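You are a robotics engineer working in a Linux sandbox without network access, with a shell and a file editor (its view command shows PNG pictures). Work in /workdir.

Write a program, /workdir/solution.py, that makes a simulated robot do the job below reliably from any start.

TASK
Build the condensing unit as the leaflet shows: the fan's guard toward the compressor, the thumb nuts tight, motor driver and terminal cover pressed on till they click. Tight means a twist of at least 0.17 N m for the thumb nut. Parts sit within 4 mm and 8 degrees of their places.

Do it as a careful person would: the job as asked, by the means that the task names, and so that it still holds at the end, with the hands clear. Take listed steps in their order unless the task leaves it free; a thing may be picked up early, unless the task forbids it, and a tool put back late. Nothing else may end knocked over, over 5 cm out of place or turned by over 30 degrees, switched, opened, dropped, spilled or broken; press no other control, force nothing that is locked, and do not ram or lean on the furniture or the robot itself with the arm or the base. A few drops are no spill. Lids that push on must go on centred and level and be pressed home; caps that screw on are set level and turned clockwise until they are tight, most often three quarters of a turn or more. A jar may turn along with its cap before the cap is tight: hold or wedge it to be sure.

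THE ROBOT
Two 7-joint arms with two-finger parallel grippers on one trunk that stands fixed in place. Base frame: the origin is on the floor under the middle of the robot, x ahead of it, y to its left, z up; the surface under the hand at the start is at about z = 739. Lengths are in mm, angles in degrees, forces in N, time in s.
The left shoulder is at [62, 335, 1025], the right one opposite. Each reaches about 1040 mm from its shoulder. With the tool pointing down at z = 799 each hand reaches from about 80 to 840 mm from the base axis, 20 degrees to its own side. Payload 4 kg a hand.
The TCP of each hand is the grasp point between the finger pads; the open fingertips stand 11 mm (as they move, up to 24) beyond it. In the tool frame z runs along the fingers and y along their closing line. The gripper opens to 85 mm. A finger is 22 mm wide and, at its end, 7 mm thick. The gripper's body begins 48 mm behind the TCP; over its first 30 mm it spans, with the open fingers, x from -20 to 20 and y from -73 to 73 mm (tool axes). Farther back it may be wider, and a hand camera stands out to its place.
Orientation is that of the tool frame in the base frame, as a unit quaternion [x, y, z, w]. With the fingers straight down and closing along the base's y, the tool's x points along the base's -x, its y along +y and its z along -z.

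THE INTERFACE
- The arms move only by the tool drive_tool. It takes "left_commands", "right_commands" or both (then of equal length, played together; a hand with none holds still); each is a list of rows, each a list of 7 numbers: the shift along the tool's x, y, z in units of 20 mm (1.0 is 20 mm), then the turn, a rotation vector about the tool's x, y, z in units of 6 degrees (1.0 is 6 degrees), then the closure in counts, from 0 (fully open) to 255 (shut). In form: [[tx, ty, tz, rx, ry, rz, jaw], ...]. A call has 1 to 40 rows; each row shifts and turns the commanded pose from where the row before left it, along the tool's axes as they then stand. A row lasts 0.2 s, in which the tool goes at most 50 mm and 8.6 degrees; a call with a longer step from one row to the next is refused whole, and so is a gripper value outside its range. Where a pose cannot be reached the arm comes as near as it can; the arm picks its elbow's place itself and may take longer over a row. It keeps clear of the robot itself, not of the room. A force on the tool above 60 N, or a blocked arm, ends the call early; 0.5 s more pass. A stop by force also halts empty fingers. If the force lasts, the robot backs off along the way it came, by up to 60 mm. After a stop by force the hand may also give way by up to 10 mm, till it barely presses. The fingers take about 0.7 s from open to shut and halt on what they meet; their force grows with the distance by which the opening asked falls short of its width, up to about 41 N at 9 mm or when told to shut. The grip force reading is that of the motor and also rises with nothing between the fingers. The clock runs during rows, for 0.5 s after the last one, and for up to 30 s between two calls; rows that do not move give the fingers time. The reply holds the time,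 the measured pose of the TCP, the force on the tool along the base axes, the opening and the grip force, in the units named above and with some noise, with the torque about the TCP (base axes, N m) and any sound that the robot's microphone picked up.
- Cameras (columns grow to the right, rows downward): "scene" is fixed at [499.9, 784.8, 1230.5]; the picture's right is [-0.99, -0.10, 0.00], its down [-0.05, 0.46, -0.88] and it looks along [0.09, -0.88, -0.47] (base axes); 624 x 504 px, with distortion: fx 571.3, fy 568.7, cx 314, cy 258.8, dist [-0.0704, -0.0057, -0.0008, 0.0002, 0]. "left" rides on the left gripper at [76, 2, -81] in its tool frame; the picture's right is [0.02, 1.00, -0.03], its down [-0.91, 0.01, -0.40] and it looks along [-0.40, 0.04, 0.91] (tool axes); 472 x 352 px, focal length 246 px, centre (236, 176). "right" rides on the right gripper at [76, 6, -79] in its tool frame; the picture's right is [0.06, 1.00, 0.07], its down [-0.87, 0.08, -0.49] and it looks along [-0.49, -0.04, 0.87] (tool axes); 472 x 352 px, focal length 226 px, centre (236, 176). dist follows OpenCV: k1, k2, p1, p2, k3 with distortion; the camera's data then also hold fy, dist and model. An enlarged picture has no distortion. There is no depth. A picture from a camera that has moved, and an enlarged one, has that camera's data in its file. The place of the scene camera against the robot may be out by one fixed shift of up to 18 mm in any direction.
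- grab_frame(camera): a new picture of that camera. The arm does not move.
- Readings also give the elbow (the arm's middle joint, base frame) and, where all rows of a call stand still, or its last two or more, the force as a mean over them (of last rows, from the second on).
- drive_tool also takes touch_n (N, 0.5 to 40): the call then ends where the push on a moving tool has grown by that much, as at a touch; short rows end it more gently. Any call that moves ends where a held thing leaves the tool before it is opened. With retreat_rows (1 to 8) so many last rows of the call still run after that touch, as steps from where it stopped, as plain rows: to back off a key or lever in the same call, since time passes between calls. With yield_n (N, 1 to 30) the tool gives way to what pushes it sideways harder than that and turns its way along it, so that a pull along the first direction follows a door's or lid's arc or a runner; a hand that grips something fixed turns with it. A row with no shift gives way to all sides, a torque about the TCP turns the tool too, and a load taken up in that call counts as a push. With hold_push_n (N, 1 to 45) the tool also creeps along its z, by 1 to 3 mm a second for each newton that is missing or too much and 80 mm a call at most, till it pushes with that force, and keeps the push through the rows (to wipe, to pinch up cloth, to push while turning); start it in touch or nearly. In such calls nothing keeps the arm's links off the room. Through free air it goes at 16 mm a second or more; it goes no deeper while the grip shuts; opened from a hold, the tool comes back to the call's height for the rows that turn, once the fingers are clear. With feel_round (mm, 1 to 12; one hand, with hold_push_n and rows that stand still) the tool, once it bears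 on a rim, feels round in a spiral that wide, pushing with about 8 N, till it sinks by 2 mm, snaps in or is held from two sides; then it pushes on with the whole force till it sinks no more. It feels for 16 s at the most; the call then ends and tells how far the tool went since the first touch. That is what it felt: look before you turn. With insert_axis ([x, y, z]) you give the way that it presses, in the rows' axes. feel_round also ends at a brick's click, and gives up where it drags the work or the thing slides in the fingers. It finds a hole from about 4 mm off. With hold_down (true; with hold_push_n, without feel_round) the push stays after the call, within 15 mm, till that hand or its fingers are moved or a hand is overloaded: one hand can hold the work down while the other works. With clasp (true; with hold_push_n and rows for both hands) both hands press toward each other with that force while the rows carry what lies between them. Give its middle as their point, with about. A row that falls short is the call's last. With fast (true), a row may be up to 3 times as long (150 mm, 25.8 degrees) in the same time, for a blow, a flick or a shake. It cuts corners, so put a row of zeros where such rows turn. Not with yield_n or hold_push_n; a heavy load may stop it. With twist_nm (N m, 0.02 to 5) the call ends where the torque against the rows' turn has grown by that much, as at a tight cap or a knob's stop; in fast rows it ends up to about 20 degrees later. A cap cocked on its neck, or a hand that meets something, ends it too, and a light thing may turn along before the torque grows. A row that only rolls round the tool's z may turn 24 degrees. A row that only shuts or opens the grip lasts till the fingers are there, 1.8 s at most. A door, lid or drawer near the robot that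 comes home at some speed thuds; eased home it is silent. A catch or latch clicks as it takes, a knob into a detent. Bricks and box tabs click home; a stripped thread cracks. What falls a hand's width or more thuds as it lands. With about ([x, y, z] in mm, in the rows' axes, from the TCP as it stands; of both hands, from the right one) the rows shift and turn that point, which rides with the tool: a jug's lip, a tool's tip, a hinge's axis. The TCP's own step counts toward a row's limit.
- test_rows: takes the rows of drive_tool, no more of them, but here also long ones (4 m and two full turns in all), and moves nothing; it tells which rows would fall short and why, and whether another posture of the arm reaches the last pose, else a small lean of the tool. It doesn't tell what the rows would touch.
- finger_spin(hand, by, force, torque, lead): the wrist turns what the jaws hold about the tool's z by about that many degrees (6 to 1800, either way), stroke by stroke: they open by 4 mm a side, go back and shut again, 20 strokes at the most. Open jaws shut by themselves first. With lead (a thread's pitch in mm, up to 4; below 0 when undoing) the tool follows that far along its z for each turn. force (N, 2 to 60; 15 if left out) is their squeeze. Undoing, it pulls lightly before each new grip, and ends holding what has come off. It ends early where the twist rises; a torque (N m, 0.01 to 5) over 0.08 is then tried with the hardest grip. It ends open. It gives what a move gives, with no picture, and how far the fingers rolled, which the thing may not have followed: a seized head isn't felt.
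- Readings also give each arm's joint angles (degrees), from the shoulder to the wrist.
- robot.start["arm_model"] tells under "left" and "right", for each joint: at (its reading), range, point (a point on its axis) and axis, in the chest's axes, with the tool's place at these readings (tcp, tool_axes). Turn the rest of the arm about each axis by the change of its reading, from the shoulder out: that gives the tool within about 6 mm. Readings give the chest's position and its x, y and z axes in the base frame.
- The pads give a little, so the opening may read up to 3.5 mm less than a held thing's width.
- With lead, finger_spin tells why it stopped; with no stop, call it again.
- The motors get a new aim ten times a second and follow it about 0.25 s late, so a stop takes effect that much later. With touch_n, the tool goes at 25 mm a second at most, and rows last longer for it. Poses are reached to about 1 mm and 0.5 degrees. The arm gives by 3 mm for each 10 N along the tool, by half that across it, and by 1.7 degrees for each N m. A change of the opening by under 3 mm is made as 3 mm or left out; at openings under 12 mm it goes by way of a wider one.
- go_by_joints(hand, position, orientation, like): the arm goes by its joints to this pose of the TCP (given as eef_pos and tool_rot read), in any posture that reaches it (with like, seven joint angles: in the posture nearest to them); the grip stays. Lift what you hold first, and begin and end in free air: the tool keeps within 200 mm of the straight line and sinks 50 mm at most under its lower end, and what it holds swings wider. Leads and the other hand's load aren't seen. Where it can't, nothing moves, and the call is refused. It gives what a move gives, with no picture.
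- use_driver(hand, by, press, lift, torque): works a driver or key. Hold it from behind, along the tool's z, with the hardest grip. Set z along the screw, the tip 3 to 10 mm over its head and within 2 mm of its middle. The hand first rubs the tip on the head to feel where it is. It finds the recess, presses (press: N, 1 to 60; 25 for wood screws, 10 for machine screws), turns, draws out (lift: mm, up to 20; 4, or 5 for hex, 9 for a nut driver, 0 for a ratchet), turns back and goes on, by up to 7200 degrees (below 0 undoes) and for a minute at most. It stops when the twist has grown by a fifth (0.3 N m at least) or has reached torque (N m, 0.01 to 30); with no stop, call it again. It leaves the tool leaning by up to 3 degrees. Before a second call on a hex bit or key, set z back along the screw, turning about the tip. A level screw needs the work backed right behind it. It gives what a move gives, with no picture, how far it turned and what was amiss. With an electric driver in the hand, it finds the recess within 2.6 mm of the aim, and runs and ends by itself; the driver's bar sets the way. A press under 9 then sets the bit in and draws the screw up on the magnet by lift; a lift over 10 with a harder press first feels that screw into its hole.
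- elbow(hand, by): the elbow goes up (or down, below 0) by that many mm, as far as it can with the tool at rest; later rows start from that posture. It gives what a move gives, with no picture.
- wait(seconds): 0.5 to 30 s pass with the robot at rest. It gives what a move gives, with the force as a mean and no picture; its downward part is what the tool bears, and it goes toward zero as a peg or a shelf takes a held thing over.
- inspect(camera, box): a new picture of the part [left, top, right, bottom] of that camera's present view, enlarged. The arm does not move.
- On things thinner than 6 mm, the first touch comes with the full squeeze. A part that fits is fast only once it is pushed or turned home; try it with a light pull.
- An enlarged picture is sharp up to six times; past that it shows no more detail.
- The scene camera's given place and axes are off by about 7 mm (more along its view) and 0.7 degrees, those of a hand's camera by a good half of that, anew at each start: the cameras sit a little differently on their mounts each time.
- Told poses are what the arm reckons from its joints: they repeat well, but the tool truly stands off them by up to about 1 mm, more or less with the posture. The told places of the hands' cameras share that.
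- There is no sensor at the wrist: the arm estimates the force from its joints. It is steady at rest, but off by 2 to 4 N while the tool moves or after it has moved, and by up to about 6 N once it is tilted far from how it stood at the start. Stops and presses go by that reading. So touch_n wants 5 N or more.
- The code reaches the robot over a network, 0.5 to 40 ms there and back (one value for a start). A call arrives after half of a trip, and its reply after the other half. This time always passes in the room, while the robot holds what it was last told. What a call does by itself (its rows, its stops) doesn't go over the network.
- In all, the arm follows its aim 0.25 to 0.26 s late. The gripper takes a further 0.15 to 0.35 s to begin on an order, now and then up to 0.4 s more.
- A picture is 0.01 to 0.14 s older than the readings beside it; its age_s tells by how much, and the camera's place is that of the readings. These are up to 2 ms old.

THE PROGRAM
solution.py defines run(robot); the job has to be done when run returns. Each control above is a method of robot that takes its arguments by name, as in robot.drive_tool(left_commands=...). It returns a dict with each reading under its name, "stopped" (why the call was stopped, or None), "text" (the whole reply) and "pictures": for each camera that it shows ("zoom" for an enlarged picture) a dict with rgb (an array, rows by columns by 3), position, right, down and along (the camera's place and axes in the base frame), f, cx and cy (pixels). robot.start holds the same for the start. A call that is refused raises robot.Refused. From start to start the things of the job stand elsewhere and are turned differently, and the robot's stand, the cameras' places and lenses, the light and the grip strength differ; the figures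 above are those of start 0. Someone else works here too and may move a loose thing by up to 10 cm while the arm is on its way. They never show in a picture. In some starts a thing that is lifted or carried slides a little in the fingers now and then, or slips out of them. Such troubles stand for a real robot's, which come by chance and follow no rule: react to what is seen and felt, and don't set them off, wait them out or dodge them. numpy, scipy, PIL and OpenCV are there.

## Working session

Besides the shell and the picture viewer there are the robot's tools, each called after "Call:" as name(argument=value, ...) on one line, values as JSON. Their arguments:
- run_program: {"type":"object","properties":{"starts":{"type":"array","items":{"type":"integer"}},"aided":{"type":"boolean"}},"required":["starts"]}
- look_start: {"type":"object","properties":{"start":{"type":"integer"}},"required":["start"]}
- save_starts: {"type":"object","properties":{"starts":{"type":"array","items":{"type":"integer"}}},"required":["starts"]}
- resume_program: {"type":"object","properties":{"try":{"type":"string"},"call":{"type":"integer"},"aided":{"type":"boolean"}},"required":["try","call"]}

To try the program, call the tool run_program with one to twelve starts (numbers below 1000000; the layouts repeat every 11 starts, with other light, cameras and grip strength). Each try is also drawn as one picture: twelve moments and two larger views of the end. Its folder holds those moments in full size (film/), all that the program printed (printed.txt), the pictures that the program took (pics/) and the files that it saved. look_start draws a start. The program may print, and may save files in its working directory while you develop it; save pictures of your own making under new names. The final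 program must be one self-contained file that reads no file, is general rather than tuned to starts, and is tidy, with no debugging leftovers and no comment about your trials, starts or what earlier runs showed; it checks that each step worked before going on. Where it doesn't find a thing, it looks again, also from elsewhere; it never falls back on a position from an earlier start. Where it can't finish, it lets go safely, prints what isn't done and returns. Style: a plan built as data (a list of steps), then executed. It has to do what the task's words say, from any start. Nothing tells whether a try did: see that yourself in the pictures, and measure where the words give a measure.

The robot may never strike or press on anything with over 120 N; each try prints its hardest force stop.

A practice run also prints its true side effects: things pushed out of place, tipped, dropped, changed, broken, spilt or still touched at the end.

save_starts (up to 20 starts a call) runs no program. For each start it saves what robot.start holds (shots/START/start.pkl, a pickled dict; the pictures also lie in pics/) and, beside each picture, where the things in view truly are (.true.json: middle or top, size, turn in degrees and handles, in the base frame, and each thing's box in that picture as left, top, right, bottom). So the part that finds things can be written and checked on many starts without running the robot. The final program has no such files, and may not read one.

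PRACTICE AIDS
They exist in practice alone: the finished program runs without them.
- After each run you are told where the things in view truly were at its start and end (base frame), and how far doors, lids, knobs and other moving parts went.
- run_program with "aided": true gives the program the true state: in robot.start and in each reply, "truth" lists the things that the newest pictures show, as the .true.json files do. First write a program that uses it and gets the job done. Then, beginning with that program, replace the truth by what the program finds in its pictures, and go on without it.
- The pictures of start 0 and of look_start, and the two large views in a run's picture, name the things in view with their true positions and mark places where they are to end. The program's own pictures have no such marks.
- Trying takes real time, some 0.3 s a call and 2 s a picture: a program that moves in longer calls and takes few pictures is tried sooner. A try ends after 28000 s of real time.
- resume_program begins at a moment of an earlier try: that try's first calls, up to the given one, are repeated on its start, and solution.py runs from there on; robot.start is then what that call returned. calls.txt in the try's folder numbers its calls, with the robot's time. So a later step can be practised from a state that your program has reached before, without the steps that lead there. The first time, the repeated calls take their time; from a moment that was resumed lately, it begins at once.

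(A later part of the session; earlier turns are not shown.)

```bash
cd /workdir && cat src/30_view.py src/35_fit.py src/37_colour.py src/40_arm.py
```

```text
# ---------------------------------------------------------------- pictures

class View:
    """A picture, its camera's frame, and the (mesh, frame) pairs that rode in front of that camera."""

    def __init__(self, picture, correction=np.eye(4), covers=()):
        frame = pose(picture["position"])
        axes = np.array([picture["right"], picture["down"], picture["along"]]).T
        frame[:3, :3] = Rotation.from_matrix(axes).as_matrix()
        self.frame = frame @ correction
        self.f = picture["f"]
        self.centre = np.array([picture["cx"], picture["cy"]]) - 0.5
        self.rgb = np.asarray(picture["rgb"], np.float32)
        self.size = np.array(self.rgb.shape[1::-1])
        self.covers = list(covers)
        self.maps = {}
        self.gap = getattr(View, "last", 85)  # DEV

    @property
    def eye(self):
        return self.frame[:3, 3]

    def depth(self, points):
        return np.maximum((points - self.eye) @ self.frame[:3, 2], 1.0)

    def project(self, points):
        local = (points - self.eye) @ self.frame[:3, :3]
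        return self.centre + self.f * local[..., :2] / np.maximum(local[..., 2:], 1.0)

    def rays(self, pixels):
        flat = (np.asarray(pixels, float) - self.centre) / self.f
        return flat @ self.frame[:3, :2].T + self.frame[:3, 2]

    def on_level(self, pixels, z):
        rays = self.rays(pixels)
        return self.eye + rays * (z - self.eye[2]) / np.minimum(rays[..., 2:], -1e-3)

    def brightness(self, points):
        pixels = self.project(points)[None].astype(np.float32)
        return cv2.remap(self.rgb, pixels, None, cv2.INTER_LINEAR)[0].mean(1)

    def holds(self, pixels, border=3):
        return ((pixels >= border) & (pixels <= self.size - 1 - border)).all(-1)

    def shows(self, points, solids):
        shown = self.holds(self.project(points))
        for mesh, frame in [*solids, *self.covers]:
            back = inv(frame)
            shown[shown] = ~mesh.hides(carry(back, self.eye), carry(back, points[shown]))
        return shown

    def trace(self, mesh, frame, others=(), spacing=5.0):
        """The visible edge points of a mesh: own coordinates, normals in the picture, silhouette or not."""
        step = spacing * self.depth(carry(frame, mesh.middle)) / self.f
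        edges, share, rim = mesh.outline(carry(inv(frame), self.eye), max(step, 0.4))
        start, end = mesh.edges[edges].transpose(1, 0, 2)
        local = start + (end - start) * share[:, None]
        points = carry(frame, local)
        way = self.project(carry(frame, local + 0.1 * unit(end - start))) - self.project(points)
        keep = self.shows(points, [(mesh, frame), *others])
        keep &= np.linalg.norm(way, axis=1) > 0.02 * self.f / self.depth(points)
        self.traced = edges[keep], share[keep]  # DEV
        return local[keep], unit(way[keep])[:, ::-1] * [1, -1], rim[keep]

    def steps(self, pixels, normals, reach):
        """The colour steps along each normal: their offsets (px) and heights, 0 where there is none."""
        offsets = np.arange(-reach - 2, reach + 3)
        line = pixels[:, None] + offsets[:, None] * normals[:, None]
        aside = normals[:, None, ::-1] * [1, -1]
        profile = sum(cv2.remap(self.rgb, (line + k * aside).astype(np.float32), None, cv2.INTER_LINEAR,
                                borderMode=cv2.BORDER_REPLICATE) for k in (-2, -1, 0, 1, 2)) / 5
        slope = np.linalg.norm(profile[:, 2:] - profile[:, :-2], axis=2)
        before, here, after = slope[:, :-2], slope[:, 1:-1], slope[:, 2:]
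        peak = (here >= before) & (here > after)
        shift = 0.5 * (before - after) / np.minimum(before - 2 * here + after, -1e-6)
        return offsets[2:-2] + shift * peak, here * peak / (40 + profile[:, 2:-2].mean(2)) * 140

    def match(self, points, normals, doubt):
        """Pairs edge points with steps about `doubt` mm away: planes through the eye, and their weights."""
        pixels = self.project(points)
        spread = np.maximum(doubt * self.f / self.depth(points), 1.0)[:, None]
        offsets, heights = self.steps(pixels, normals, int(min(2.5 * spread.max(), 60)) + 1)
        trust = np.maximum(heights - 7, 0) / (heights + 25)
        best = np.arange(len(points)), (trust * np.exp(-0.5 * (offsets / spread) ** 2)).argmax(1)
        found = pixels + offsets[best][:, None] * normals
        planes = unit(np.cross(self.rays(found), self.rays(found + normals[:, ::-1] * [1, -1])))
        return planes, trust[best]

    def edge_map(self, blur):
        """For eight directions, how clear an edge lies within about `blur` px of each pixel."""
        blur = int(np.clip(round(blur), 1, 12))
        if blur not in self.maps:
            smooth = cv2.GaussianBlur(self.rgb, (0, 0), 0.8)
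            gx, gy = (cv2.Sobel(smooth, -1, *d) / 4 for d in ((1, 0), (0, 1)))
            xx, yy, xy = (gx * gx).sum(2), (gy * gy).sum(2), (gx * gy).sum(2)
            height = np.sqrt(xx + yy) / (40 + smooth.mean(2)) * 140
            trust = np.maximum(height - 6, 0) / (height + 30)
            double = np.arctan2(2 * xy, xx - yy)
            disc = cv2.getStructuringElement(cv2.MORPH_ELLIPSE, (blur | 1, blur | 1))
            layers = [trust * np.maximum(np.cos(double - k * np.float32(np.pi / 4)), 0) ** 3 for k in range(8)]
            layers = np.array([cv2.GaussianBlur(cv2.dilate(layer, disc), (0, 0), blur / 2) for layer in layers])
            self.maps[blur] = (layers - 0.7 * layers.mean(0)).astype(np.float16)
        return self.maps[blur]


def seek(mesh, frames, views, others, radius, step):
    """Slides the mesh over the level from each frame; gives (score, frame) for each, the best first."""
    line = np.arange(-np.ceil(radius / step), np.ceil(radius / step) + 1) * step
    shifts = np.array([(x, y, 0) for x in line for y in line if np.hypot(x, y) <= radius + step])
    found = []
    for frame in frames:
        scores, weight = np.zeros(len(shifts)), 20.0
        for view in views:
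            blur = step * view.f / view.depth(carry(frame, mesh.middle))
            local, normals, rim = view.trace(mesh, frame, others, 6)
            pixels = np.rint(view.project(carry(frame, local) + shifts[:, None])).astype(int)
            u, v = np.clip(pixels, 0, view.size - 1).transpose(2, 0, 1)
            ways = np.rint(np.arctan2(normals[:, 1], normals[:, 0]) * 8 / np.pi).astype(int) % 8
            weights = np.where(rim, 1, 0.5)
            scores += (view.edge_map(blur)[ways, v, u] * view.holds(pixels)) @ weights
            weight += weights.sum()
        found.append((scores.max() / weight, pose(shifts[scores.argmax()]) @ frame))
    return sorted(found, key=lambda pair: -pair[0])


def fit(mesh, frame, views, others, slack, doubts=(1.5, 1, 0.6, 0.4, 0.3), pivot=None):
    """Moves a mesh onto the edges in the views.

    slack is how far it is likely to be off in shift (3), turn (3) and size (percent), in the pivot's frame.
    """
    pivot = pose(frame[:3, 3]) if pivot is None else pivot
    stiffness = np.diag(1 / np.maximum(slack, 1e-3) ** 2)
    rest, moved = inv(pivot) @ frame, np.zeros(7)
    for doubt in doubts:
        traces = [(view, *view.trace(mesh, frame, others)) for view in views]
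        for _ in range(2):
            normal, pull = stiffness.copy(), stiffness @ moved
            for view, local, normals, rim in traces:
                if len(local):
                    points = carry(frame, local)
                    planes, trust = view.match(points, normals, doubt)
                    misses = ((points - view.eye) * planes).sum(1)
                    noise = np.hypot(0.5 * view.depth(points) / view.f, 0.08)
                    weights = trust * np.where(rim, 0.2, 0.1) / noise ** 2
                    weights /= (1 + (misses / np.maximum(1.5 * noise, doubt / 1.5)) ** 2) ** 2
                    planes, arms = planes @ pivot[:3, :3], carry(inv(pivot), points) - moved[:3]
                    slopes = np.c_[planes, np.radians(np.cross(arms, planes)), (arms * planes).sum(1) / 100]
                    normal += slopes.T @ (slopes * weights[:, None])
                    pull += slopes.T @ (misses * weights)
            moved -= np.linalg.solve(normal, pull)
            frame = pivot @ sized(twist(moved), 1 + moved[6] / 100) @ rest
    return frame


def support(mesh, frame, views, others):
    """The share of the mesh's visible edges that the views show where they should be."""
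    hits, total = 0.0, 5.0
    for view in views:
        local, normals, rim = view.trace(mesh, frame, others, 4)
        if len(local):
            points = carry(frame, local)
            offsets, heights = view.steps(view.project(points), normals, 5)
            near = np.abs(offsets) < 0.6 + 0.3 * (view.f / view.depth(points))[:, None]
            weights = np.where(rim, 1, 0.4)
            hits += weights @ (near & (heights > 11)).any(1)
            total += weights.sum()
    return hits / total


def locate(kind, frames, views, others, radius, turn):
    """Where a resting thing is, within `radius` mm and `turn` degrees of one of the frames: (support, frame)."""
    mesh = kind.mesh
    reach = np.linalg.norm(mesh.corners @ frames[0][:2, :3].T, axis=1).max()
    for step in [radius / 8] * (radius > 8) + [min(0.4 + reach / 300, 0.8)]:
        notch = np.degrees(1.5 * step / reach)
        count = np.ceil(turn / notch) if kind.period or tilt_of(frames[0]) > 5 else 0
        frames = [turned(frame, k * notch) for frame in frames for k in np.arange(-count, count + 1)]
        frames = [frame for _, frame in seek(mesh, frames, views, others, radius, step)[:3]]
        radius, turn = 7, notch / 2
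    frames = [fit(mesh, frame, views, others, (2, 2, 0, 0, 0, 3, 0), (0.8, 0.5, 0.3)) for frame in frames[:2]]
    return best_of(mesh, frames, views, others)


def best_of(mesh, frames, views, others):
    return max(((support(mesh, frame, views, others), frame) for frame in frames), key=lambda pair: pair[0])


# ---------------------------------------------------------------- searching by colour

TINTS = {"black": 0, "white": 1, "grey": 1, "red": 2, "blue": 3, "yellow": 4, "copper": 4, "wood": 5}


def ramp(values, low, high):
    return np.clip((values - low) / (high - low), 0, 1)


def covered(view, solids):
    """The pixels that lie on or beside these solids."""
    mask = np.zeros(view.rgb.shape[:2], np.uint8)
    for mesh, frame in solids:
        for quad in view.project(carry(frame, mesh.quads)):
            cv2.fillConvexPoly(mask, np.rint(quad).astype(np.int32), 1)
    return cv2.dilate(mask, np.ones((5, 5), np.uint8)) > 0


def tints(view, level):
    """How well each pixel fits each of the TINTS, judged against the wood of the bench; last, whether it counts."""
    rgb = cv2.GaussianBlur(view.rgb, (0, 0), 0.6)
    hue, saturation, value = cv2.split(cv2.cvtColor(rgb / 255, cv2.COLOR_RGB2HSV))
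    free = ~covered(view, view.covers)
    wood = free & (hue < 75) & (saturation > 0.2) & (value > 0.35)
    light, depth = (np.median(x[wood]) for x in (value, saturation)) if wood.mean() > 0.02 else (0.8, 0.4)
    black = ramp(value / light, 0.7, 0.5) * ramp(saturation * value / (depth * light), 0.5, 0.3)
    white = ramp(saturation / depth, 0.7, 0.45) * ramp(value / light, 0.5, 0.8)
    red = ramp(np.abs(wrap(hue)), 22, 14) * ramp(saturation, 0.5, 0.65) * (1 - black)
    blue = ramp(np.abs(hue - 225), 45, 30) * ramp(saturation, 0.15, 0.35)
    window = int(60 * view.f / (view.eye[2] - level)) | 1
    ratios = np.log((rgb + 20) / (cv2.medianBlur(view.rgb.astype(np.uint8), min(window, 99)) + 20.0))
    odd = ramp(np.maximum(np.ptp(ratios, axis=2), ratios.mean(2)), 0.1, 0.25) * (1 - np.maximum(black, blue))
    wood = ramp(saturation / depth, 0.35, 0.6) * (1 - np.max([black, red, blue], 0))
    return (np.dstack([black, white, red, blue, odd, wood * (1 - 0.4 * odd), free]) * free[..., None]).astype("f4")


class ColourMap:
    """The colours that several views show in layers over the bench, without the things that are known."""
    CELL, LAYER, RIM = 5.0, 10.0, 48

    def __init__(self, views, level, low, high):
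        self.views, self.level, self.low = views, level, np.asarray(low, float)
        self.x, self.y = np.meshgrid(*(np.arange(a, b, self.CELL) for a, b in zip(low, high)), indexing="ij")
        self.maps = [tints(view, level) for view in views]
        self.layers = {}

    def blank(self, solids):
        for view, maps in zip(self.views, self.maps):
            maps[covered(view, solids) & (maps[..., 6] > 0)] = (0, 0, 0, 0, 0, 0.7, 0.3)
        self.layers = {}

    def layer(self, k):
        """Each tint as a mean over the views; wood, which shows that a place is empty, as their most."""
        if k not in self.layers:
            points = np.dstack([self.x, self.y, np.full_like(self.x, self.level + k * self.LAYER)])
            sums, wood = 0, 0
            for view, maps in zip(self.views, self.maps):
                seen = cv2.remap(maps, view.project(points).astype("f4"), None, cv2.INTER_LINEAR)
                sums = sums + seen * unit(view.eye - points)[..., 2:].astype("f4") ** 3
                wood = np.maximum(wood, seen[..., 5])
            shares = np.dstack([sums[..., :5] / (sums[..., 6:] + 0.02), wood]).transpose(2, 0, 1)
            self.layers[k] = np.pad(shares, [(0, 0), (self.RIM, self.RIM), (self.RIM, self.RIM)])
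        return self.layers[k]

    def mean(self, tint, points):
        """For each cell, the mean of a tint over points that are given from that cell."""
        rows, columns = self.x.shape
        cells = np.rint(points / (self.CELL, self.CELL, self.LAYER)).astype(int) + (self.RIM, self.RIM, 0)
        return sum(self.layer(k)[tint, i:i + rows, j:j + columns] for i, j, k in cells) / len(cells)

    @staticmethod
    def probes(mesh, stance):
        """What a part shows from above, as (tint, points, weight); last the wood round it."""
        points, faces = mesh.scatter(1500)
        eyes = carry(inv(stance), [(0, 0, 500), (250, 0, 500), (-250, 0, 500), (0, 250, 500), (0, -250, 500)])
        weights = sum(np.maximum(mesh.normals[faces] @ unit(eye), 0) * ~mesh.hides(eye, points) for eye in eyes)
        points, colours = carry(stance, points), np.array([TINTS[name] for name in mesh.colours[faces]])
        probes, steps = [], (np.arange(24) + 0.5) / 24
        for tint in set(colours[weights > 0]):
            shares = np.cumsum(weights * (colours == tint)) / weights.sum()
            probes.append((tint, points[np.searchsorted(shares, steps * shares[-1])], shares[-1] ** 0.7))
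        wider = (points[:, None, :2] + lathe([(9, 0)], "", sides=8)[0][0, :, :2]).reshape(-1, 2)
        hull = cv2.convexHull(wider.astype("f4"))[:, 0]
        hull = np.r_[hull, hull[:1]]
        along = np.r_[0, np.cumsum(np.linalg.norm(np.diff(hull, axis=0), axis=1))]
        rim = [np.interp(steps * along[-1], along, column) for column in hull.T]
        return probes + [(TINTS["wood"], np.c_[rim[0], rim[1], np.full(24, points[:, 2].mean())], 1.5)]

    def candidates(self, kind, stance, count, hints=()):
        """The frames in which a part's colours fit best, as (score, frame); places near the hints are favoured."""
        probes = self.probes(kind.mesh, stance)
        radius = np.linalg.norm(probes[-1][1][:, :2], axis=1).max()
        period = kind.period if abs(rigid(stance)[2, 2]) > 0.99 else 360
        yaws = np.arange(0, period or 1, np.clip(900 // radius, 6, 30))
        scores = np.ones((len(yaws), *self.x.shape), "f4")
        for (score, yaw), (tint, points, weight) in itertools.product(zip(scores, yaws), probes):
            score *= (0.1 + 0.9 * self.mean(tint, carry(pose(yaw=yaw), points))) ** np.float32(weight)
        best, found = scores.max(0), []
        for x, y, _ in hints:
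            best[np.hypot(self.x - x, self.y - y) > 180] *= 0.4
        for _ in range(count):
            i, j = np.unravel_index(best.argmax(), best.shape)
            at = (self.x[i, j], self.y[i, j], self.level)
            found.append((best[i, j], pose(at, yaws[scores[:, i, j].argmax()]) @ stance))
            cv2.circle(best, (int(j), int(i)), int(max(radius / 3, 20) / self.CELL), 0, -1)
        return found


# ---------------------------------------------------------------- an arm

EASY_MOMENT = 33.8      # N m that a shoulder lifts briskly, the arm's own weight included


def pointing(at, bearing, tilt=0.0, lean=0.0):
    """The tool pointing down with its camera toward the bearing; tilt swings the fingers that way too."""
    return pose(at, bearing, roll=lean) @ pose(pitch=-tilt, roll=180)


class Arm:
    """One arm with its gripper and its camera."""

    def __init__(self, robot, name):
        self.robot, self.name = robot, name
        self.side = 1 if name == "left" else -1
        model = robot.start["arm_model"][name]
        joints = np.array([*model["point"], model["tcp"]])
        self.shoulder = np.r_[joints[0, :2], joints[1, 2]] + robot.start["chest position"]
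        self.upper, self.fore, self.hand = (norm(joints[k + 2] - joints[k]) for k in (1, 3, 5))
        self.longest = self.upper + self.fore - 9
        self.home = pointing(self.shoulder + (330, 130 * self.side, 0), 20 * self.side)
        self.opening = WIDE
        self.load, self.hold, self.source = None, np.eye(4), np.eye(4)
        self.clicked = False
        self.note(robot.start)
        picture = self.robot.grab_frame(camera=name)["pictures"][name]
        self.lens = View(picture)
        self.mount = inv(self.tool) @ self.lens.frame
        self.correction = np.eye(4)
        self.views = []

    def note(self, reply):
        self.reply = reply
        self.tool = pose(reply[self.name + "_eef_pos"])
        self.tool[:3, :3] = Rotation.from_quat(reply[self.name + "_tool_rot"]).as_matrix()
        self.gap = reply[self.name + "_finger_gap"]
        self.force = np.array(reply[self.name + "_ft_force"])
        self.torque = np.array(reply[self.name + "_wrist_torque"])
        self.clicked |= bool(re.search("heard.*(snap|click)", reply["text"]))
        if self.load:
            self.load.frame = self.tool @ self.hold
        return reply

    @property
    def grips(self):
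        return self.reply[self.name + "_finger_force"] > 4 and self.gap > self.opening + 1

    def take(self, thing):
        """From now on the thing rides with the tool."""
        self.load, self.hold = thing, inv(self.tool) @ thing.frame

    def vantage(self, place, height=300.0):
        """A tool frame from which the camera looks down on a place, past the fingers."""
        way = (place - self.shoulder) * (1, 1, 0)
        out = np.clip(norm(way) - 0.4 * height, 450, 800)
        at = self.shoulder * (1, 1, 0) + out * unit(way) + (place[2] + height) * UP
        return pointing(at, heading(way), 38)

    def wrist(self, tools):
        return tools[..., :3, 3] - self.hand * tools[..., :3, 2] - self.shoulder

    def posture(self, tools):
        """The joint angles that give these tool frames with the elbow up."""
        tools = np.reshape(tools, (-1, 4, 4))
        wrist = self.wrist(tools)
        span = np.linalg.norm(wrist, axis=1)
        bend = np.arccos(np.clip((span ** 2 - self.upper ** 2 - self.fore ** 2) / (2 * self.upper * self.fore), -1, 1))
        turn = np.arctan2(wrist[:, 1], wrist[:, 0])
        dip = np.arccos(wrist[:, 2] / span) - np.arctan2(np.sin(bend), self.upper / self.fore + np.cos(bend))
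        m = Rotation.from_euler("ZY", np.c_[turn, dip + bend]).inv().as_matrix() @ tools[:, :3, :3]
        angles = np.c_[-turn, dip, 0 * dip, bend, np.arctan2(m[:, 1, 2], m[:, 0, 2]),
                       np.arccos(np.clip(m[:, 2, 2], -1, 1)), np.arctan2(-m[:, 2, 1], m[:, 2, 0])]
        return np.degrees(angles) * self.side ** np.arange(1, 8)

    def strain(self, tools, weight=0.0):
        """How awkward each tool frame is with a load of that weight (N): 0 if easy, infinite if out of reach."""
        tools = np.reshape(tools, (-1, 4, 4))
        _, dip, _, bend, swivel, wrist, roll = np.abs(self.posture(tools)).T
        out = np.linalg.norm(tools[:, :2, 3] - self.shoulder[:2], axis=1) / 1000
        moment = 16.4 * np.sin(np.radians(dip)) + 6.1 * np.sin(np.radians(dip + bend)) + (11.9 + weight) * out
        strain = np.maximum([(36 - bend) / 6, (25 - wrist) / 6, 3 * (moment - EASY_MOMENT)], 0).sum(0)
        able = (bend > 18) & (bend < 140) & (wrist > 10) & (wrist < 114) & (roll < 160) & (swivel < 120)
        return np.where(able, strain + (roll / 110) ** 2, np.inf)

    def within_reach(self, tool):
        """The tool frame, drawn toward the shoulder if it is too far out."""
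        wrist = self.wrist(tool)
        excess = max(norm(wrist[:2]) - np.sqrt(self.longest ** 2 - wrist[2] ** 2) + 1, 0)
        return pose(-excess * unit(wrist * (1, 1, 0))) @ tool

    def swing(self, start, goal):
        """Tool frames from start to goal; the wrist goes straight and rolls the way that its range allows."""
        ends = [self.wrist(start), self.wrist(goal)]
        bearings = [heading(tool[:3, 0]) for tool in (start, goal)]
        first, last = (heading(end) + wrap(bearing - heading(end)) for end, bearing in zip(ends, bearings))
        base = pose(yaw=-first) @ start
        tilting = untwist(inv(base) @ pose(yaw=-last) @ goal) * (0, 0, 0, 1, 1, 1)
        count = int(norm(ends[1] - ends[0]) / 35 + (abs(last - first) + norm(tilting)) / 8) + 1
        tools = []
        for t in np.linspace(0, 1, count + 1)[1:]:
            tool = pose(yaw=first + t * (last - first)) @ base @ twist(t * tilting)
            tool[:3, 3] = self.shoulder + ends[0] + t * (ends[1] - ends[0]) + self.hand * tool[:3, 2]
            tool[2, 3] = start[2, 3] + t * (goal[2, 3] - start[2, 3])
            tools.append(tool)
        return tools

    def row(self, step=np.zeros(6)):
        return [float(x) for x in (*step[:3] / 20, *step[3:] / 6, np.clip(3 * (WIDE - self.opening), 0, 255))]

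    def drive(self, rows, **options):
        for first in range(0, len(rows), 40):
            self.note(self.robot.drive_tool(**{self.name + "_commands": rows[first:first + 40]}, **options))
            if self.reply["stopped"]:
                return False
        return True

    def move(self, *tools, pace=40.0, rest=0, **options):
        """Goes through the tool frames at `pace` mm a row; tells whether it got through without a stop."""
        rows, here = [], self.tool
        for tool in tools:
            whole, start = untwist(inv(here) @ tool), here
            count = int(max(norm(whole[:3]) / pace, norm(whole[3:]) / min(8.3, pace))) + 1
            for k in range(count):
                there = start @ twist(whole * (k + 1) / count)
                rows.append(self.row(untwist(inv(here) @ there)))
                here = there
        return self.drive(rows + [self.row()] * rest, **options)

    def rest(self, rows=2):
        self.drive([self.row()] * rows)

    def set_opening(self, opening):
        self.opening = float(np.clip(opening, 0, WIDE))
        self.rest(2)

    def unwind(self):
        """Goes home by the joints, which leaves the elbow up and the wrist in the middle of its range."""
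        self.note(self.robot.go_by_joints(
            hand=self.name, position=self.home[:3, 3].tolist(), like=self.posture(self.home)[0].tolist(),
            orientation=Rotation.from_matrix(self.home[:3, :3]).as_quat().tolist()))

    def look(self, points=None, margin=8.0):
        """A view enlarged round the points, or the camera's whole view."""
        self.lens.frame = self.tool @ self.mount @ self.correction
        size = self.lens.size
        middle = half = size / 2
        if points is not None:
            pixels = self.lens.project(points)
            border = margin * self.lens.f / self.lens.depth(points).mean()
            low, high = np.clip([pixels.min(0) - border, pixels.max(0) + border], 0, size)
            half = half * max(((high - low) / size).max(), 1 / 6)
            middle = np.clip((low + high) / 2, half, size - half)
        box = np.rint([*middle - half, *middle + half]).astype(int).tolist()
        picture = self.robot.inspect(camera=self.name, box=box)["pictures"]["zoom"]
        View.last = round(self.gap)  # DEV
        return View(picture, self.correction, [(fingers_mesh(round(self.gap)), self.tool)])

    def look_at_pads(self):
        """Views of the two finger pads, in the tool's frame."""
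        corners = np.array(list(itertools.product((-11, 11), (self.gap / 2, self.gap / 2 + 7), (-27, 12))))
        views = [self.look(carry(self.tool, corners * (1, side, 1)), 10) for side in (-1, 1)]
        for view in views:
            view.frame = inv(self.tool) @ view.frame
            view.covers = [(fingers_mesh(round(self.gap), pads=False), np.eye(4))]
        return views

    def correct(self, change):
        """Moves the camera on the hand, in the views that are kept too."""
        self.correction = self.correction @ change
        for view in self.views:
            view.frame = view.frame @ change

    def calibrate(self, views):
        """Finds how the camera really sits on the hand, from where it sees the finger pads."""
        pads, camera = pads_mesh(self.gap), self.mount
        best = 0.6, np.eye(4)
        for shift in itertools.product((0, -5, 5), repeat=3):
            seen = camera @ pose(shift) @ inv(camera)
            seen = fit(pads, seen, views, [], (6, 6, 6, 0.3, 0.3, 0.3, 0), (4, 3, 2, 1.5, 1), camera)
            seen = fit(pads, seen, views, [], (3, 3, 3, 2, 2, 2, 0), (1, 0.5, 0.3, 0.2, 0.1), camera)
            best = max(best, (support(pads, seen, views, []), seen), key=lambda pair: pair[0])
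            if best[0] > 0.88:
                break
        self.correct(inv(camera) @ inv(best[1]) @ camera)
        dev("calibration", self.name, best[0], untwist(self.correction))  # DEV
        snap("pads", views[:2], [(pads, best[1])])  # DEV
```

```bash
cd /workdir && cat src/50_bench.py src/55_search.py src/60_grips.py
```

```text
# ---------------------------------------------------------------- what stands on the bench

PROOF = 0.55    # the share of a thing's edges that has to show


@dataclass(eq=False)
class Thing:
    kind: Kind
    frame: np.ndarray       # with the scale
    built: bool = False     # part of the unit
    clicked: bool = False

    @property
    def at(self):
        return self.frame[:3, 3]

    @property
    def points(self):
        return carry(self.frame, self.kind.points)

    @property
    def corners(self):
        return carry(self.frame, self.kind.mesh.corners)


class Bench:
    """Where everything is, and how the arms get about among it."""

    def __init__(self, robot):
        self.arms = [Arm(robot, name) for name in ("left", "right")]
        self.level, self.scale = 739.0, 1.0
        self.things = []
        self.ground = []    # places where things have stood

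    def add(self, kind, frame):
        self.things.append(Thing(kind, frame))
        self.ground += [*self.things[-1].corners[:, :2]]
        return self.things[-1]

    def all(self, kind):
        return [thing for thing in self.things if thing.kind is kind]

    def first(self, kind):
        if not self.all(kind):
            raise Trouble(f"the {kind.name} was not found")
        return self.all(kind)[0]

    def solids(self, *but):
        return [(thing.kind.mesh, thing.frame) for thing in self.things if thing not in but]

    def obstacles(self, *but):
        return np.concatenate([[(0, 0, self.level)]] + [thing.points for thing in self.things if thing not in but])

    def around(self, place, *but):
        """The obstacles that rise above a place, as far round it as the hand extends."""
        points = self.obstacles(*but)
        return points[(np.linalg.norm(points[:, :2] - place[:2], axis=1) < 220) & (points[:, 2] > place[2] + 1.5)]

    def free_spots(self, thing):
        """Places on the bench with room for a thing and the fingers, the handiest first."""
        hull = cv2.convexHull(np.array(self.ground, np.float32))
        spots = np.array([(x, y, self.level) for x in range(300, 1000, 30) for y in range(-990, 1000, 30)
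                          if cv2.pointPolygonTest(hull, (x, y), True) > 30])
        room = cKDTree(self.obstacles(thing)[:, :2]).query(spots[:, :2])[0] - norm(thing.kind.mesh.high[:2])
        pan = self.first(PAN).at
        return sorted(spots[room > 30], key=lambda spot: norm(spot - thing.at) + norm(spot - pan) / 2 + 4 * max(
            min(norm((spot - arm.shoulder)[:2]) for arm in self.arms) - 640, 0))

    def shift(self, thing, frame):
        """Notes a thing's new frame; the pan takes along what is built on it."""
        change = frame @ inv(thing.frame)
        for other in self.things:
            if other is thing or (other.built and thing.kind is PAN):
                other.frame = change @ other.frame

    def route(self, arm, goal):
        """Tool frames up, and then across and down to the goal, just high enough to clear everything on the way."""
        start = arm.tool
        across = np.array([start, *arm.swing(start, goal)])
        body = hand_corners(max(arm.gap, arm.opening))
        if arm.load:
            body = np.r_[body, carry(inv(start), arm.load.corners)]
        offsets = body @ across[:, :3, :3].transpose(0, 2, 1)
        widths, hangs = np.linalg.norm(offsets[..., :2], axis=2).max(0), -offsets[..., 2].min(0)
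        points = self.obstacles(arm.load)
        distances = cKDTree(across[:, :2, 3]).query(points[:, :2])[0]
        height = max(points[distances < width + 30, 2].max(initial=self.level) + hang
                     for width, hang in zip(widths, hangs)) + (20 if arm.load else 45)
        up, down = ([arm.within_reach(raised(tool, rise)) for rise in np.linspace(0, max(height - tool[2, 3], 0), 4)]
                    for tool in (start, goal))
        return up[1:], [*arm.swing(up[-1], down[-1]), *down[2:0:-1], goal]

    def travel(self, arm, goal):
        for other in self.arms:
            if other is not arm:
                self.park(other)
        self.follow(arm, goal)

    def park(self, arm):
        if norm(arm.tool[:3, 3] - arm.home[:3, 3]) > 20:
            self.follow(arm, arm.home)

    def follow(self, arm, goal):
        up, onward = self.route(arm, goal)
        for tools in [up, onward] if arm.load and arm.load.kind.weight else [up + onward]:
            through = arm.move(*tools, rest=2)
            if through and norm(arm.tool[:3, 3] - tools[-1][:3, 3]) > 4:
                dev("short", arm.tool[:3, 3] - tools[-1][:3, 3])  # DEV
                through = arm.move(tools[-1], rest=2) and arm.tool[2, 3] > tools[-1][2, 3] - 10
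            if not through:
                raise Trouble(f"the {arm.name} arm was stopped on its way")

    def overlook(self, place, height=300.0, slack=130.0):
        """Brings the nearer arm's camera over a place, unless it is there already; gives that arm."""
        arm = min(self.arms, key=lambda arm: norm(arm.shoulder - place))
        goal, arm.opening = arm.vantage(place, height), WIDE
        if norm(untwist(inv(arm.tool) @ goal) * (1, 1, 1, 4, 4, 4)) > slack:
            self.travel(arm, goal)
        return arm

    def sight(self, arm, thing, radius=7.0, turn=2.0):
        """Measures a resting thing near where it was; tells whether it is there."""
        views, others = [arm.look(thing.corners, radius + 2)], self.solids(thing)
        share, frame = locate(thing.kind, [thing.frame], views, others, radius, turn)
        dev("sight", thing.kind.name, frame[:3, 3], heading(frame[:, 0]), "moved", untwist(inv(rigid(thing.frame)) @ rigid(frame))[[0, 1, 5]], "support", share)  # DEV
        snap(thing.kind.name, views, [(thing.kind.mesh, frame)], others, thing.frame)  # DEV
        if share > PROOF:
            self.shift(thing, frame)
        return share > PROOF

    def sight_load(self, arm):
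        """Measures how a thing lies in the fingers; tells whether it is there."""
        thing = arm.load
        mesh, others = thing.kind.mesh, self.solids(thing)
        views = [arm.look(thing.corners, 3)]
        pivot = arm.tool @ pose((0, 0, fingertip(arm.gap) - 8))
        frame = fit(mesh, thing.frame, views, others, (2, 0.5, 0.15, 0.5, 1.5, 1.5, 0), pivot=pivot)
        share = support(mesh, frame, views, others)
        dev("in hand", thing.kind.name, untwist(inv(pivot) @ frame @ inv(thing.frame) @ pivot), "support", share)  # DEV
        snap("held " + thing.kind.name, views, [(mesh, frame)], others, thing.frame)  # DEV
        if share > PROOF:
            thing.frame = frame
            arm.take(thing)
        return share > PROOF


# ---------------------------------------------------------------- finding things

STOCK = {PAN: 1, COMPRESSOR: 1, DRIVER: 1, RECEIVER: 1, FAN: 1, CONDENSER: 1, LIQUID_PIPE: 1, DISCHARGE_PIPE: 1,
         MOUNT: 3, COVER: 1, NUT: 3}
SMALL = (MOUNT, COVER, NUT)
BOARDED = (RECEIVER, CONDENSER, LIQUID_PIPE, DISCHARGE_PIPE)
POCKET = pose((0, 0, 6))
AREA = (230, -1030), (1100, 1030)


def lacking(bench, kind):
    return STOCK[kind] - len(bench.all(kind))


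def survey(bench, bearings, out, calibrate=False):
    """Both arms look over the bench from high up."""
    for arm in bench.arms:
        arm.views, pads = [], []
        for bearing in np.multiply(bearings, arm.side):
            bench.travel(arm, pointing(arm.shoulder + carry(pose(yaw=bearing), (out, 0, 70)), bearing, 38))
            arm.views.append(arm.look())
            pads += arm.look_at_pads() if calibrate else []
        if calibrate:
            arm.calibrate(pads)


def colour_map(bench):
    return ColourMap([view for arm in bench.arms for view in arm.views], bench.level, *AREA)


def find_pan(bench):
    """Looks for the pan while its size isn't known; tells whether it was found."""
    for _, frame in colour_map(bench).candidates(PAN, np.eye(4), 6):
        views = [bench.overlook(frame[:3, 3]).look(carry(frame, PAN.mesh.corners), 45)]
        frames = [sized(turned(frame, flip + yaw), scale)
                  for flip in (0, 180) for yaw in np.linspace(-12, 12, 11) for scale in (0.92, 0.96, 1, 1.04, 1.08)]
        frames = [fit(PAN.mesh, frame, views, [], (5, 5, 0, 0, 0, 3, 3), (5, 3, 2, 1, 0.6))
                  for _, frame in seek(PAN.mesh, frames, views, [], 45, 5)[:6]]
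        share, frame = best_of(PAN.mesh, frames, views, [])
        dev("pan", share, frame[:3, 3], scale_of(frame)); snap("pan", views, [(PAN.mesh, frame)])  # DEV
        if share > 0.5:
            bench.add(PAN, frame)
            return True
    return False


def triangulate(views, frame):
    """From a far and a near view of the pan: its frame, and the turn that would set the camera right."""
    frames = [fit(PAN.mesh, seek(PAN.mesh, [frame], [view], [], 8, 2)[0][1], [view], [], (5, 5, 9, 1, 1, 3, 0),
                  (3, 2, 1, 0.6, 0.4, 0.3)) for view in views]
    far, near = (carry(inv(rigid(seen)), view.eye)[2] for view, seen in zip(views, frames))
    drop = views[0].eye[2] - views[1].eye[2]
    ratio = drop / (far - near)
    places = [view.eye + ratio * (seen[:3, 3] - view.eye) for view, seen in zip(views, frames)]
    normal = unit(frames[0][:3, 2]) + unit(frames[1][:3, 2]) + 2 * unit(drop * UP + places[1] - places[0])
    return sized(pose(places[1], heading(frames[1][:, 0])), ratio * scale_of(frame)), np.cross(unit(normal), UP)


def gauge(bench):
    """Measures the size of the parts and the height of the bench, and levels both cameras by the pan."""
    pan, frames = bench.first(PAN), []
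    for arm in sorted(bench.arms, key=lambda arm: norm(arm.shoulder - pan.at)):
        bench.travel(arm, arm.vantage(pan.at))
        arm.views.append(arm.look(pan.corners, 10))
        if not arm.move(arm.vantage(pan.at, 140), rest=2):
            raise Trouble("something is in the way over the pan")
        arm.views.append(arm.look(pan.corners, 10))
        _, turn = triangulate(arm.views[-2:], pan.frame)
        camera, pivot = arm.views[-1].frame, pose(arm.tool[:3, 3])
        arm.correct(inv(camera) @ pivot @ twist([0, 0, 0, *np.degrees(turn)]) @ inv(pivot) @ camera)
        frames.append(triangulate(arm.views[-2:], pan.frame)[0])
        dev("gauge", arm.name, np.degrees(turn), frames[-1][:3, 3], 100 * scale_of(frames[-1]))  # DEV
        arm.move(arm.vantage(pan.at))
    mean = np.mean(frames, axis=0)
    bench.level, bench.scale = mean[2, 3], scale_of(mean)
    pan.frame = sized(pose(mean[:3, 3], heading(mean[:, 0])), bench.scale)


def ring_contrast(view, frame, others):
    """How clearly the bright rings of the guard show on the side of the fan that its x points to."""
    radii, angles = np.meshgrid((12, 21, 30, 39), np.radians(np.r_[-60:60:4, 120:240:4]))
    inner, ring, outer = (carry(frame, np.c_[np.full(r.size, 13.5), (r * np.cos(angles)).ravel(),
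                                             46 + (r * np.sin(angles)).ravel()]) for r in (radii - 3, radii, radii + 3))
    shown = view.shows(ring, [(FAN.mesh, frame), *others])
    ratio = (view.brightness(ring) + 20) / (np.maximum(view.brightness(inner), view.brightness(outer)) + 20)
    return (ratio[shown] > 1.15).sum() / (shown.sum() + 20)


def find_guard(bench, fan):
    """Looks at both sides of the fan and turns its frame so that x points to the guard."""
    frames = [fan.frame, fan.frame @ pose(yaw=180)]
    views = [bench.overlook(fan.at + 150 * frame[:3, 0], 240, 40).look(fan.corners) for frame in frames]
    contrasts = [ring_contrast(view, frame, bench.solids(fan)) for view, frame in zip(views, frames)]
    dev("guard", np.array(contrasts)); snap("guard", views, [(FAN.mesh, fan.frame)], bench.solids(fan))  # DEV
    fan.frame = frames[np.argmax(contrasts)]


def find_board(bench, condenser):
    """The board that the condenser stands in."""
    frame = condenser.frame @ inv(POCKET)
    views = [bench.overlook(condenser.at).look(carry(frame, BOARD.mesh.corners), 15)]
    share, frame = locate(BOARD, [frame], views, bench.solids(), 16, 2)
    dev("board", share)  # DEV
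    if share > 0.4:
        bench.add(BOARD, frame)


def confirm(bench, kind, frame):
    """Takes a closer look where a part may be, and notes what is there; tells whether it noted something."""
    views = [bench.overlook(frame[:3, 3]).look(carry(frame, kind.mesh.corners), 20)]
    frames = [turned(frame, yaw) for yaw in {PAN: (0, 180), COMPRESSOR: (0, 120, 240)}.get(kind, [0])]
    share, frame, kind = max(((*locate(rival, frames, views, bench.solids(), 20, 18), rival)
                              for rival in (SMALL if kind in SMALL else [kind])), key=lambda found: found[0])
    dev("confirm", kind.name, frame[:3, 3], heading(frame[:, 0]), share); snap("find " + kind.name, views, [(kind.mesh, frame)], bench.solids(), frames[0])  # DEV
    if share < 0.62 or not lacking(bench, kind):
        return False
    thing = bench.add(kind, frame)
    if kind is FAN:
        find_guard(bench, thing)
    if kind is CONDENSER and not bench.all(BOARD):
        find_board(bench, thing)
    return True


def search(bench):
    """Looks for all that is lacking, where the arms' views show its colours."""
    colours = colour_map(bench)
    for kind in STOCK:
        if lacking(bench, kind):
            colours.blank(bench.solids(*bench.all(BOARD)))
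            stance = sized(np.eye(4), bench.scale) @ (POCKET if kind in BOARDED else np.eye(4))
            hints = [thing.at for thing in bench.things if {kind, thing.kind} <= {BOARD, *BOARDED} and not thing.built]
            for _, frame in colours.candidates(kind, stance, 4 + 2 * lacking(bench, kind), hints):
                if lacking(bench, kind) and all(norm(frame[:3, 3] - thing.at) > 18 for thing in bench.things):
                    confirm(bench, kind, frame)


def prepare(bench):
    """Finds the pan, the measures and the parts."""
    for arm in bench.arms:
        arm.unwind()
    survey(bench, (45, 10, -25), 500, calibrate=True)
    if not find_pan(bench):
        survey(bench, (60, 30, 0, -30), 640)
        find_pan(bench)
    gauge(bench)
    search(bench)


def take_stock(bench, place):
    """Checks the things round a place, and looks for what is lacking: first there, then all over the bench."""
    for thing in sorted(bench.things, key=lambda thing: thing.at[1]):
        if not thing.built and norm(thing.at - place) < 250 and not bench.sight(bench.overlook(thing.at), thing):
            bench.things.remove(thing)
    for arm in bench.arms:
        arm.views = []
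    for offset in ((-80, -110, 0), (80, 0, 0), (-80, 110, 0)):
        arm = bench.overlook(place * (1, 1, 0) + bench.level * UP + offset, slack=40)
        arm.views.append(arm.look())
    search(bench)
    if any(lacking(bench, kind) for kind in STOCK):
        survey(bench, (55, 30, 5, -25), 600)
        search(bench)


# ---------------------------------------------------------------- choosing a grip

TILTS = (0, 6, 12, 18, 24, 30, 36, 42, 48)


def grip_on(kind, scale, bearing, tilt, lean=0.0):
    """The tool's frame on a part that stands at the origin."""
    sine, cosine = np.sin(np.radians(abs(tilt))), np.cos(np.radians(tilt))
    beyond = ((kind.grip - kind.depth) * scale - 6.1 * sine - 4.9 * (1 - cosine)) / cosine
    back = fingertip(kind.width * scale) - min(beyond, 22)
    return pointing((0, 0, kind.grip * scale), bearing, tilt, lean) @ pose((0, 0, -back))


def lookout(tool, rise):
    """Where the hand waits and looks before it goes down to the tool frame."""
    return raised(tool, rise) @ pose((0, 0, -45))


@dataclass
class Grip:
    cost: float
    arm: Arm
    take: np.ndarray    # the tool's frame on the thing
    turn: np.ndarray    # how the thing will be turned on its seat


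def best_turn(arm, kind, frame, hold, rise, gap, points):
    """Of the turns that leave a part looking the same, the one that suits the hand best; and its cost."""
    turns = kind.turns
    tools = np.array([rigid(frame) @ turn @ hold for turn in turns])
    weight = kind.weight * scale_of(frame) ** 3
    strains = np.maximum(arm.strain(tools, weight), arm.strain(raised(tools, rise), weight))
    best = np.inf, turns[0]
    for k in np.argsort(strains):
        if strains[k] >= best[0]:
            break
        room = min(hand_clearance(tool, gap, points) for tool in (tools[k], raised(tools[k], rise),
                                                                  lookout(tools[k], rise)))
        cost = strains[k] + (max(14 - room, 0) / 4) ** 2
        if room > 1.5 and cost < best[0]:
            best = cost, turns[k]
    return best


def choose_grip(bench, thing, seat, entry, tilts=TILTS):
    """The arm and the grip that suit both the taking and the seating best, or None."""
    kind, best = thing.kind, None
    width = kind.width * bench.scale
    here, there = (bench.around(frame[:3, 3], thing) for frame in (thing.frame, seat))
    for tilt, lean, bearing, arm in itertools.product(tilts, kind.leans, kind.bearings, bench.arms):
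        cost = (abs(tilt) + 1.5 * abs(lean)) / 8
        limit = best.cost if best else np.inf
        hold = grip_on(kind, bench.scale, bearing, tilt, lean)
        if cost < limit and hand_clearance(hold, width + 12, kind.points * bench.scale) > 1:
            putting, second = best_turn(arm, kind, seat, hold, entry + 10, width + 8, there)
            if cost + putting < limit:
                taking, first = best_turn(arm, kind, thing.frame, hold, 25, width + 16, here)
                if cost + putting + taking < limit:
                    best = Grip(cost + putting + taking, arm, first @ hold, second @ inv(first))
                    best.note = (arm.name, tilt, lean, bearing, round(float(taking), 1), round(float(putting), 1))  # DEV
    return best
```

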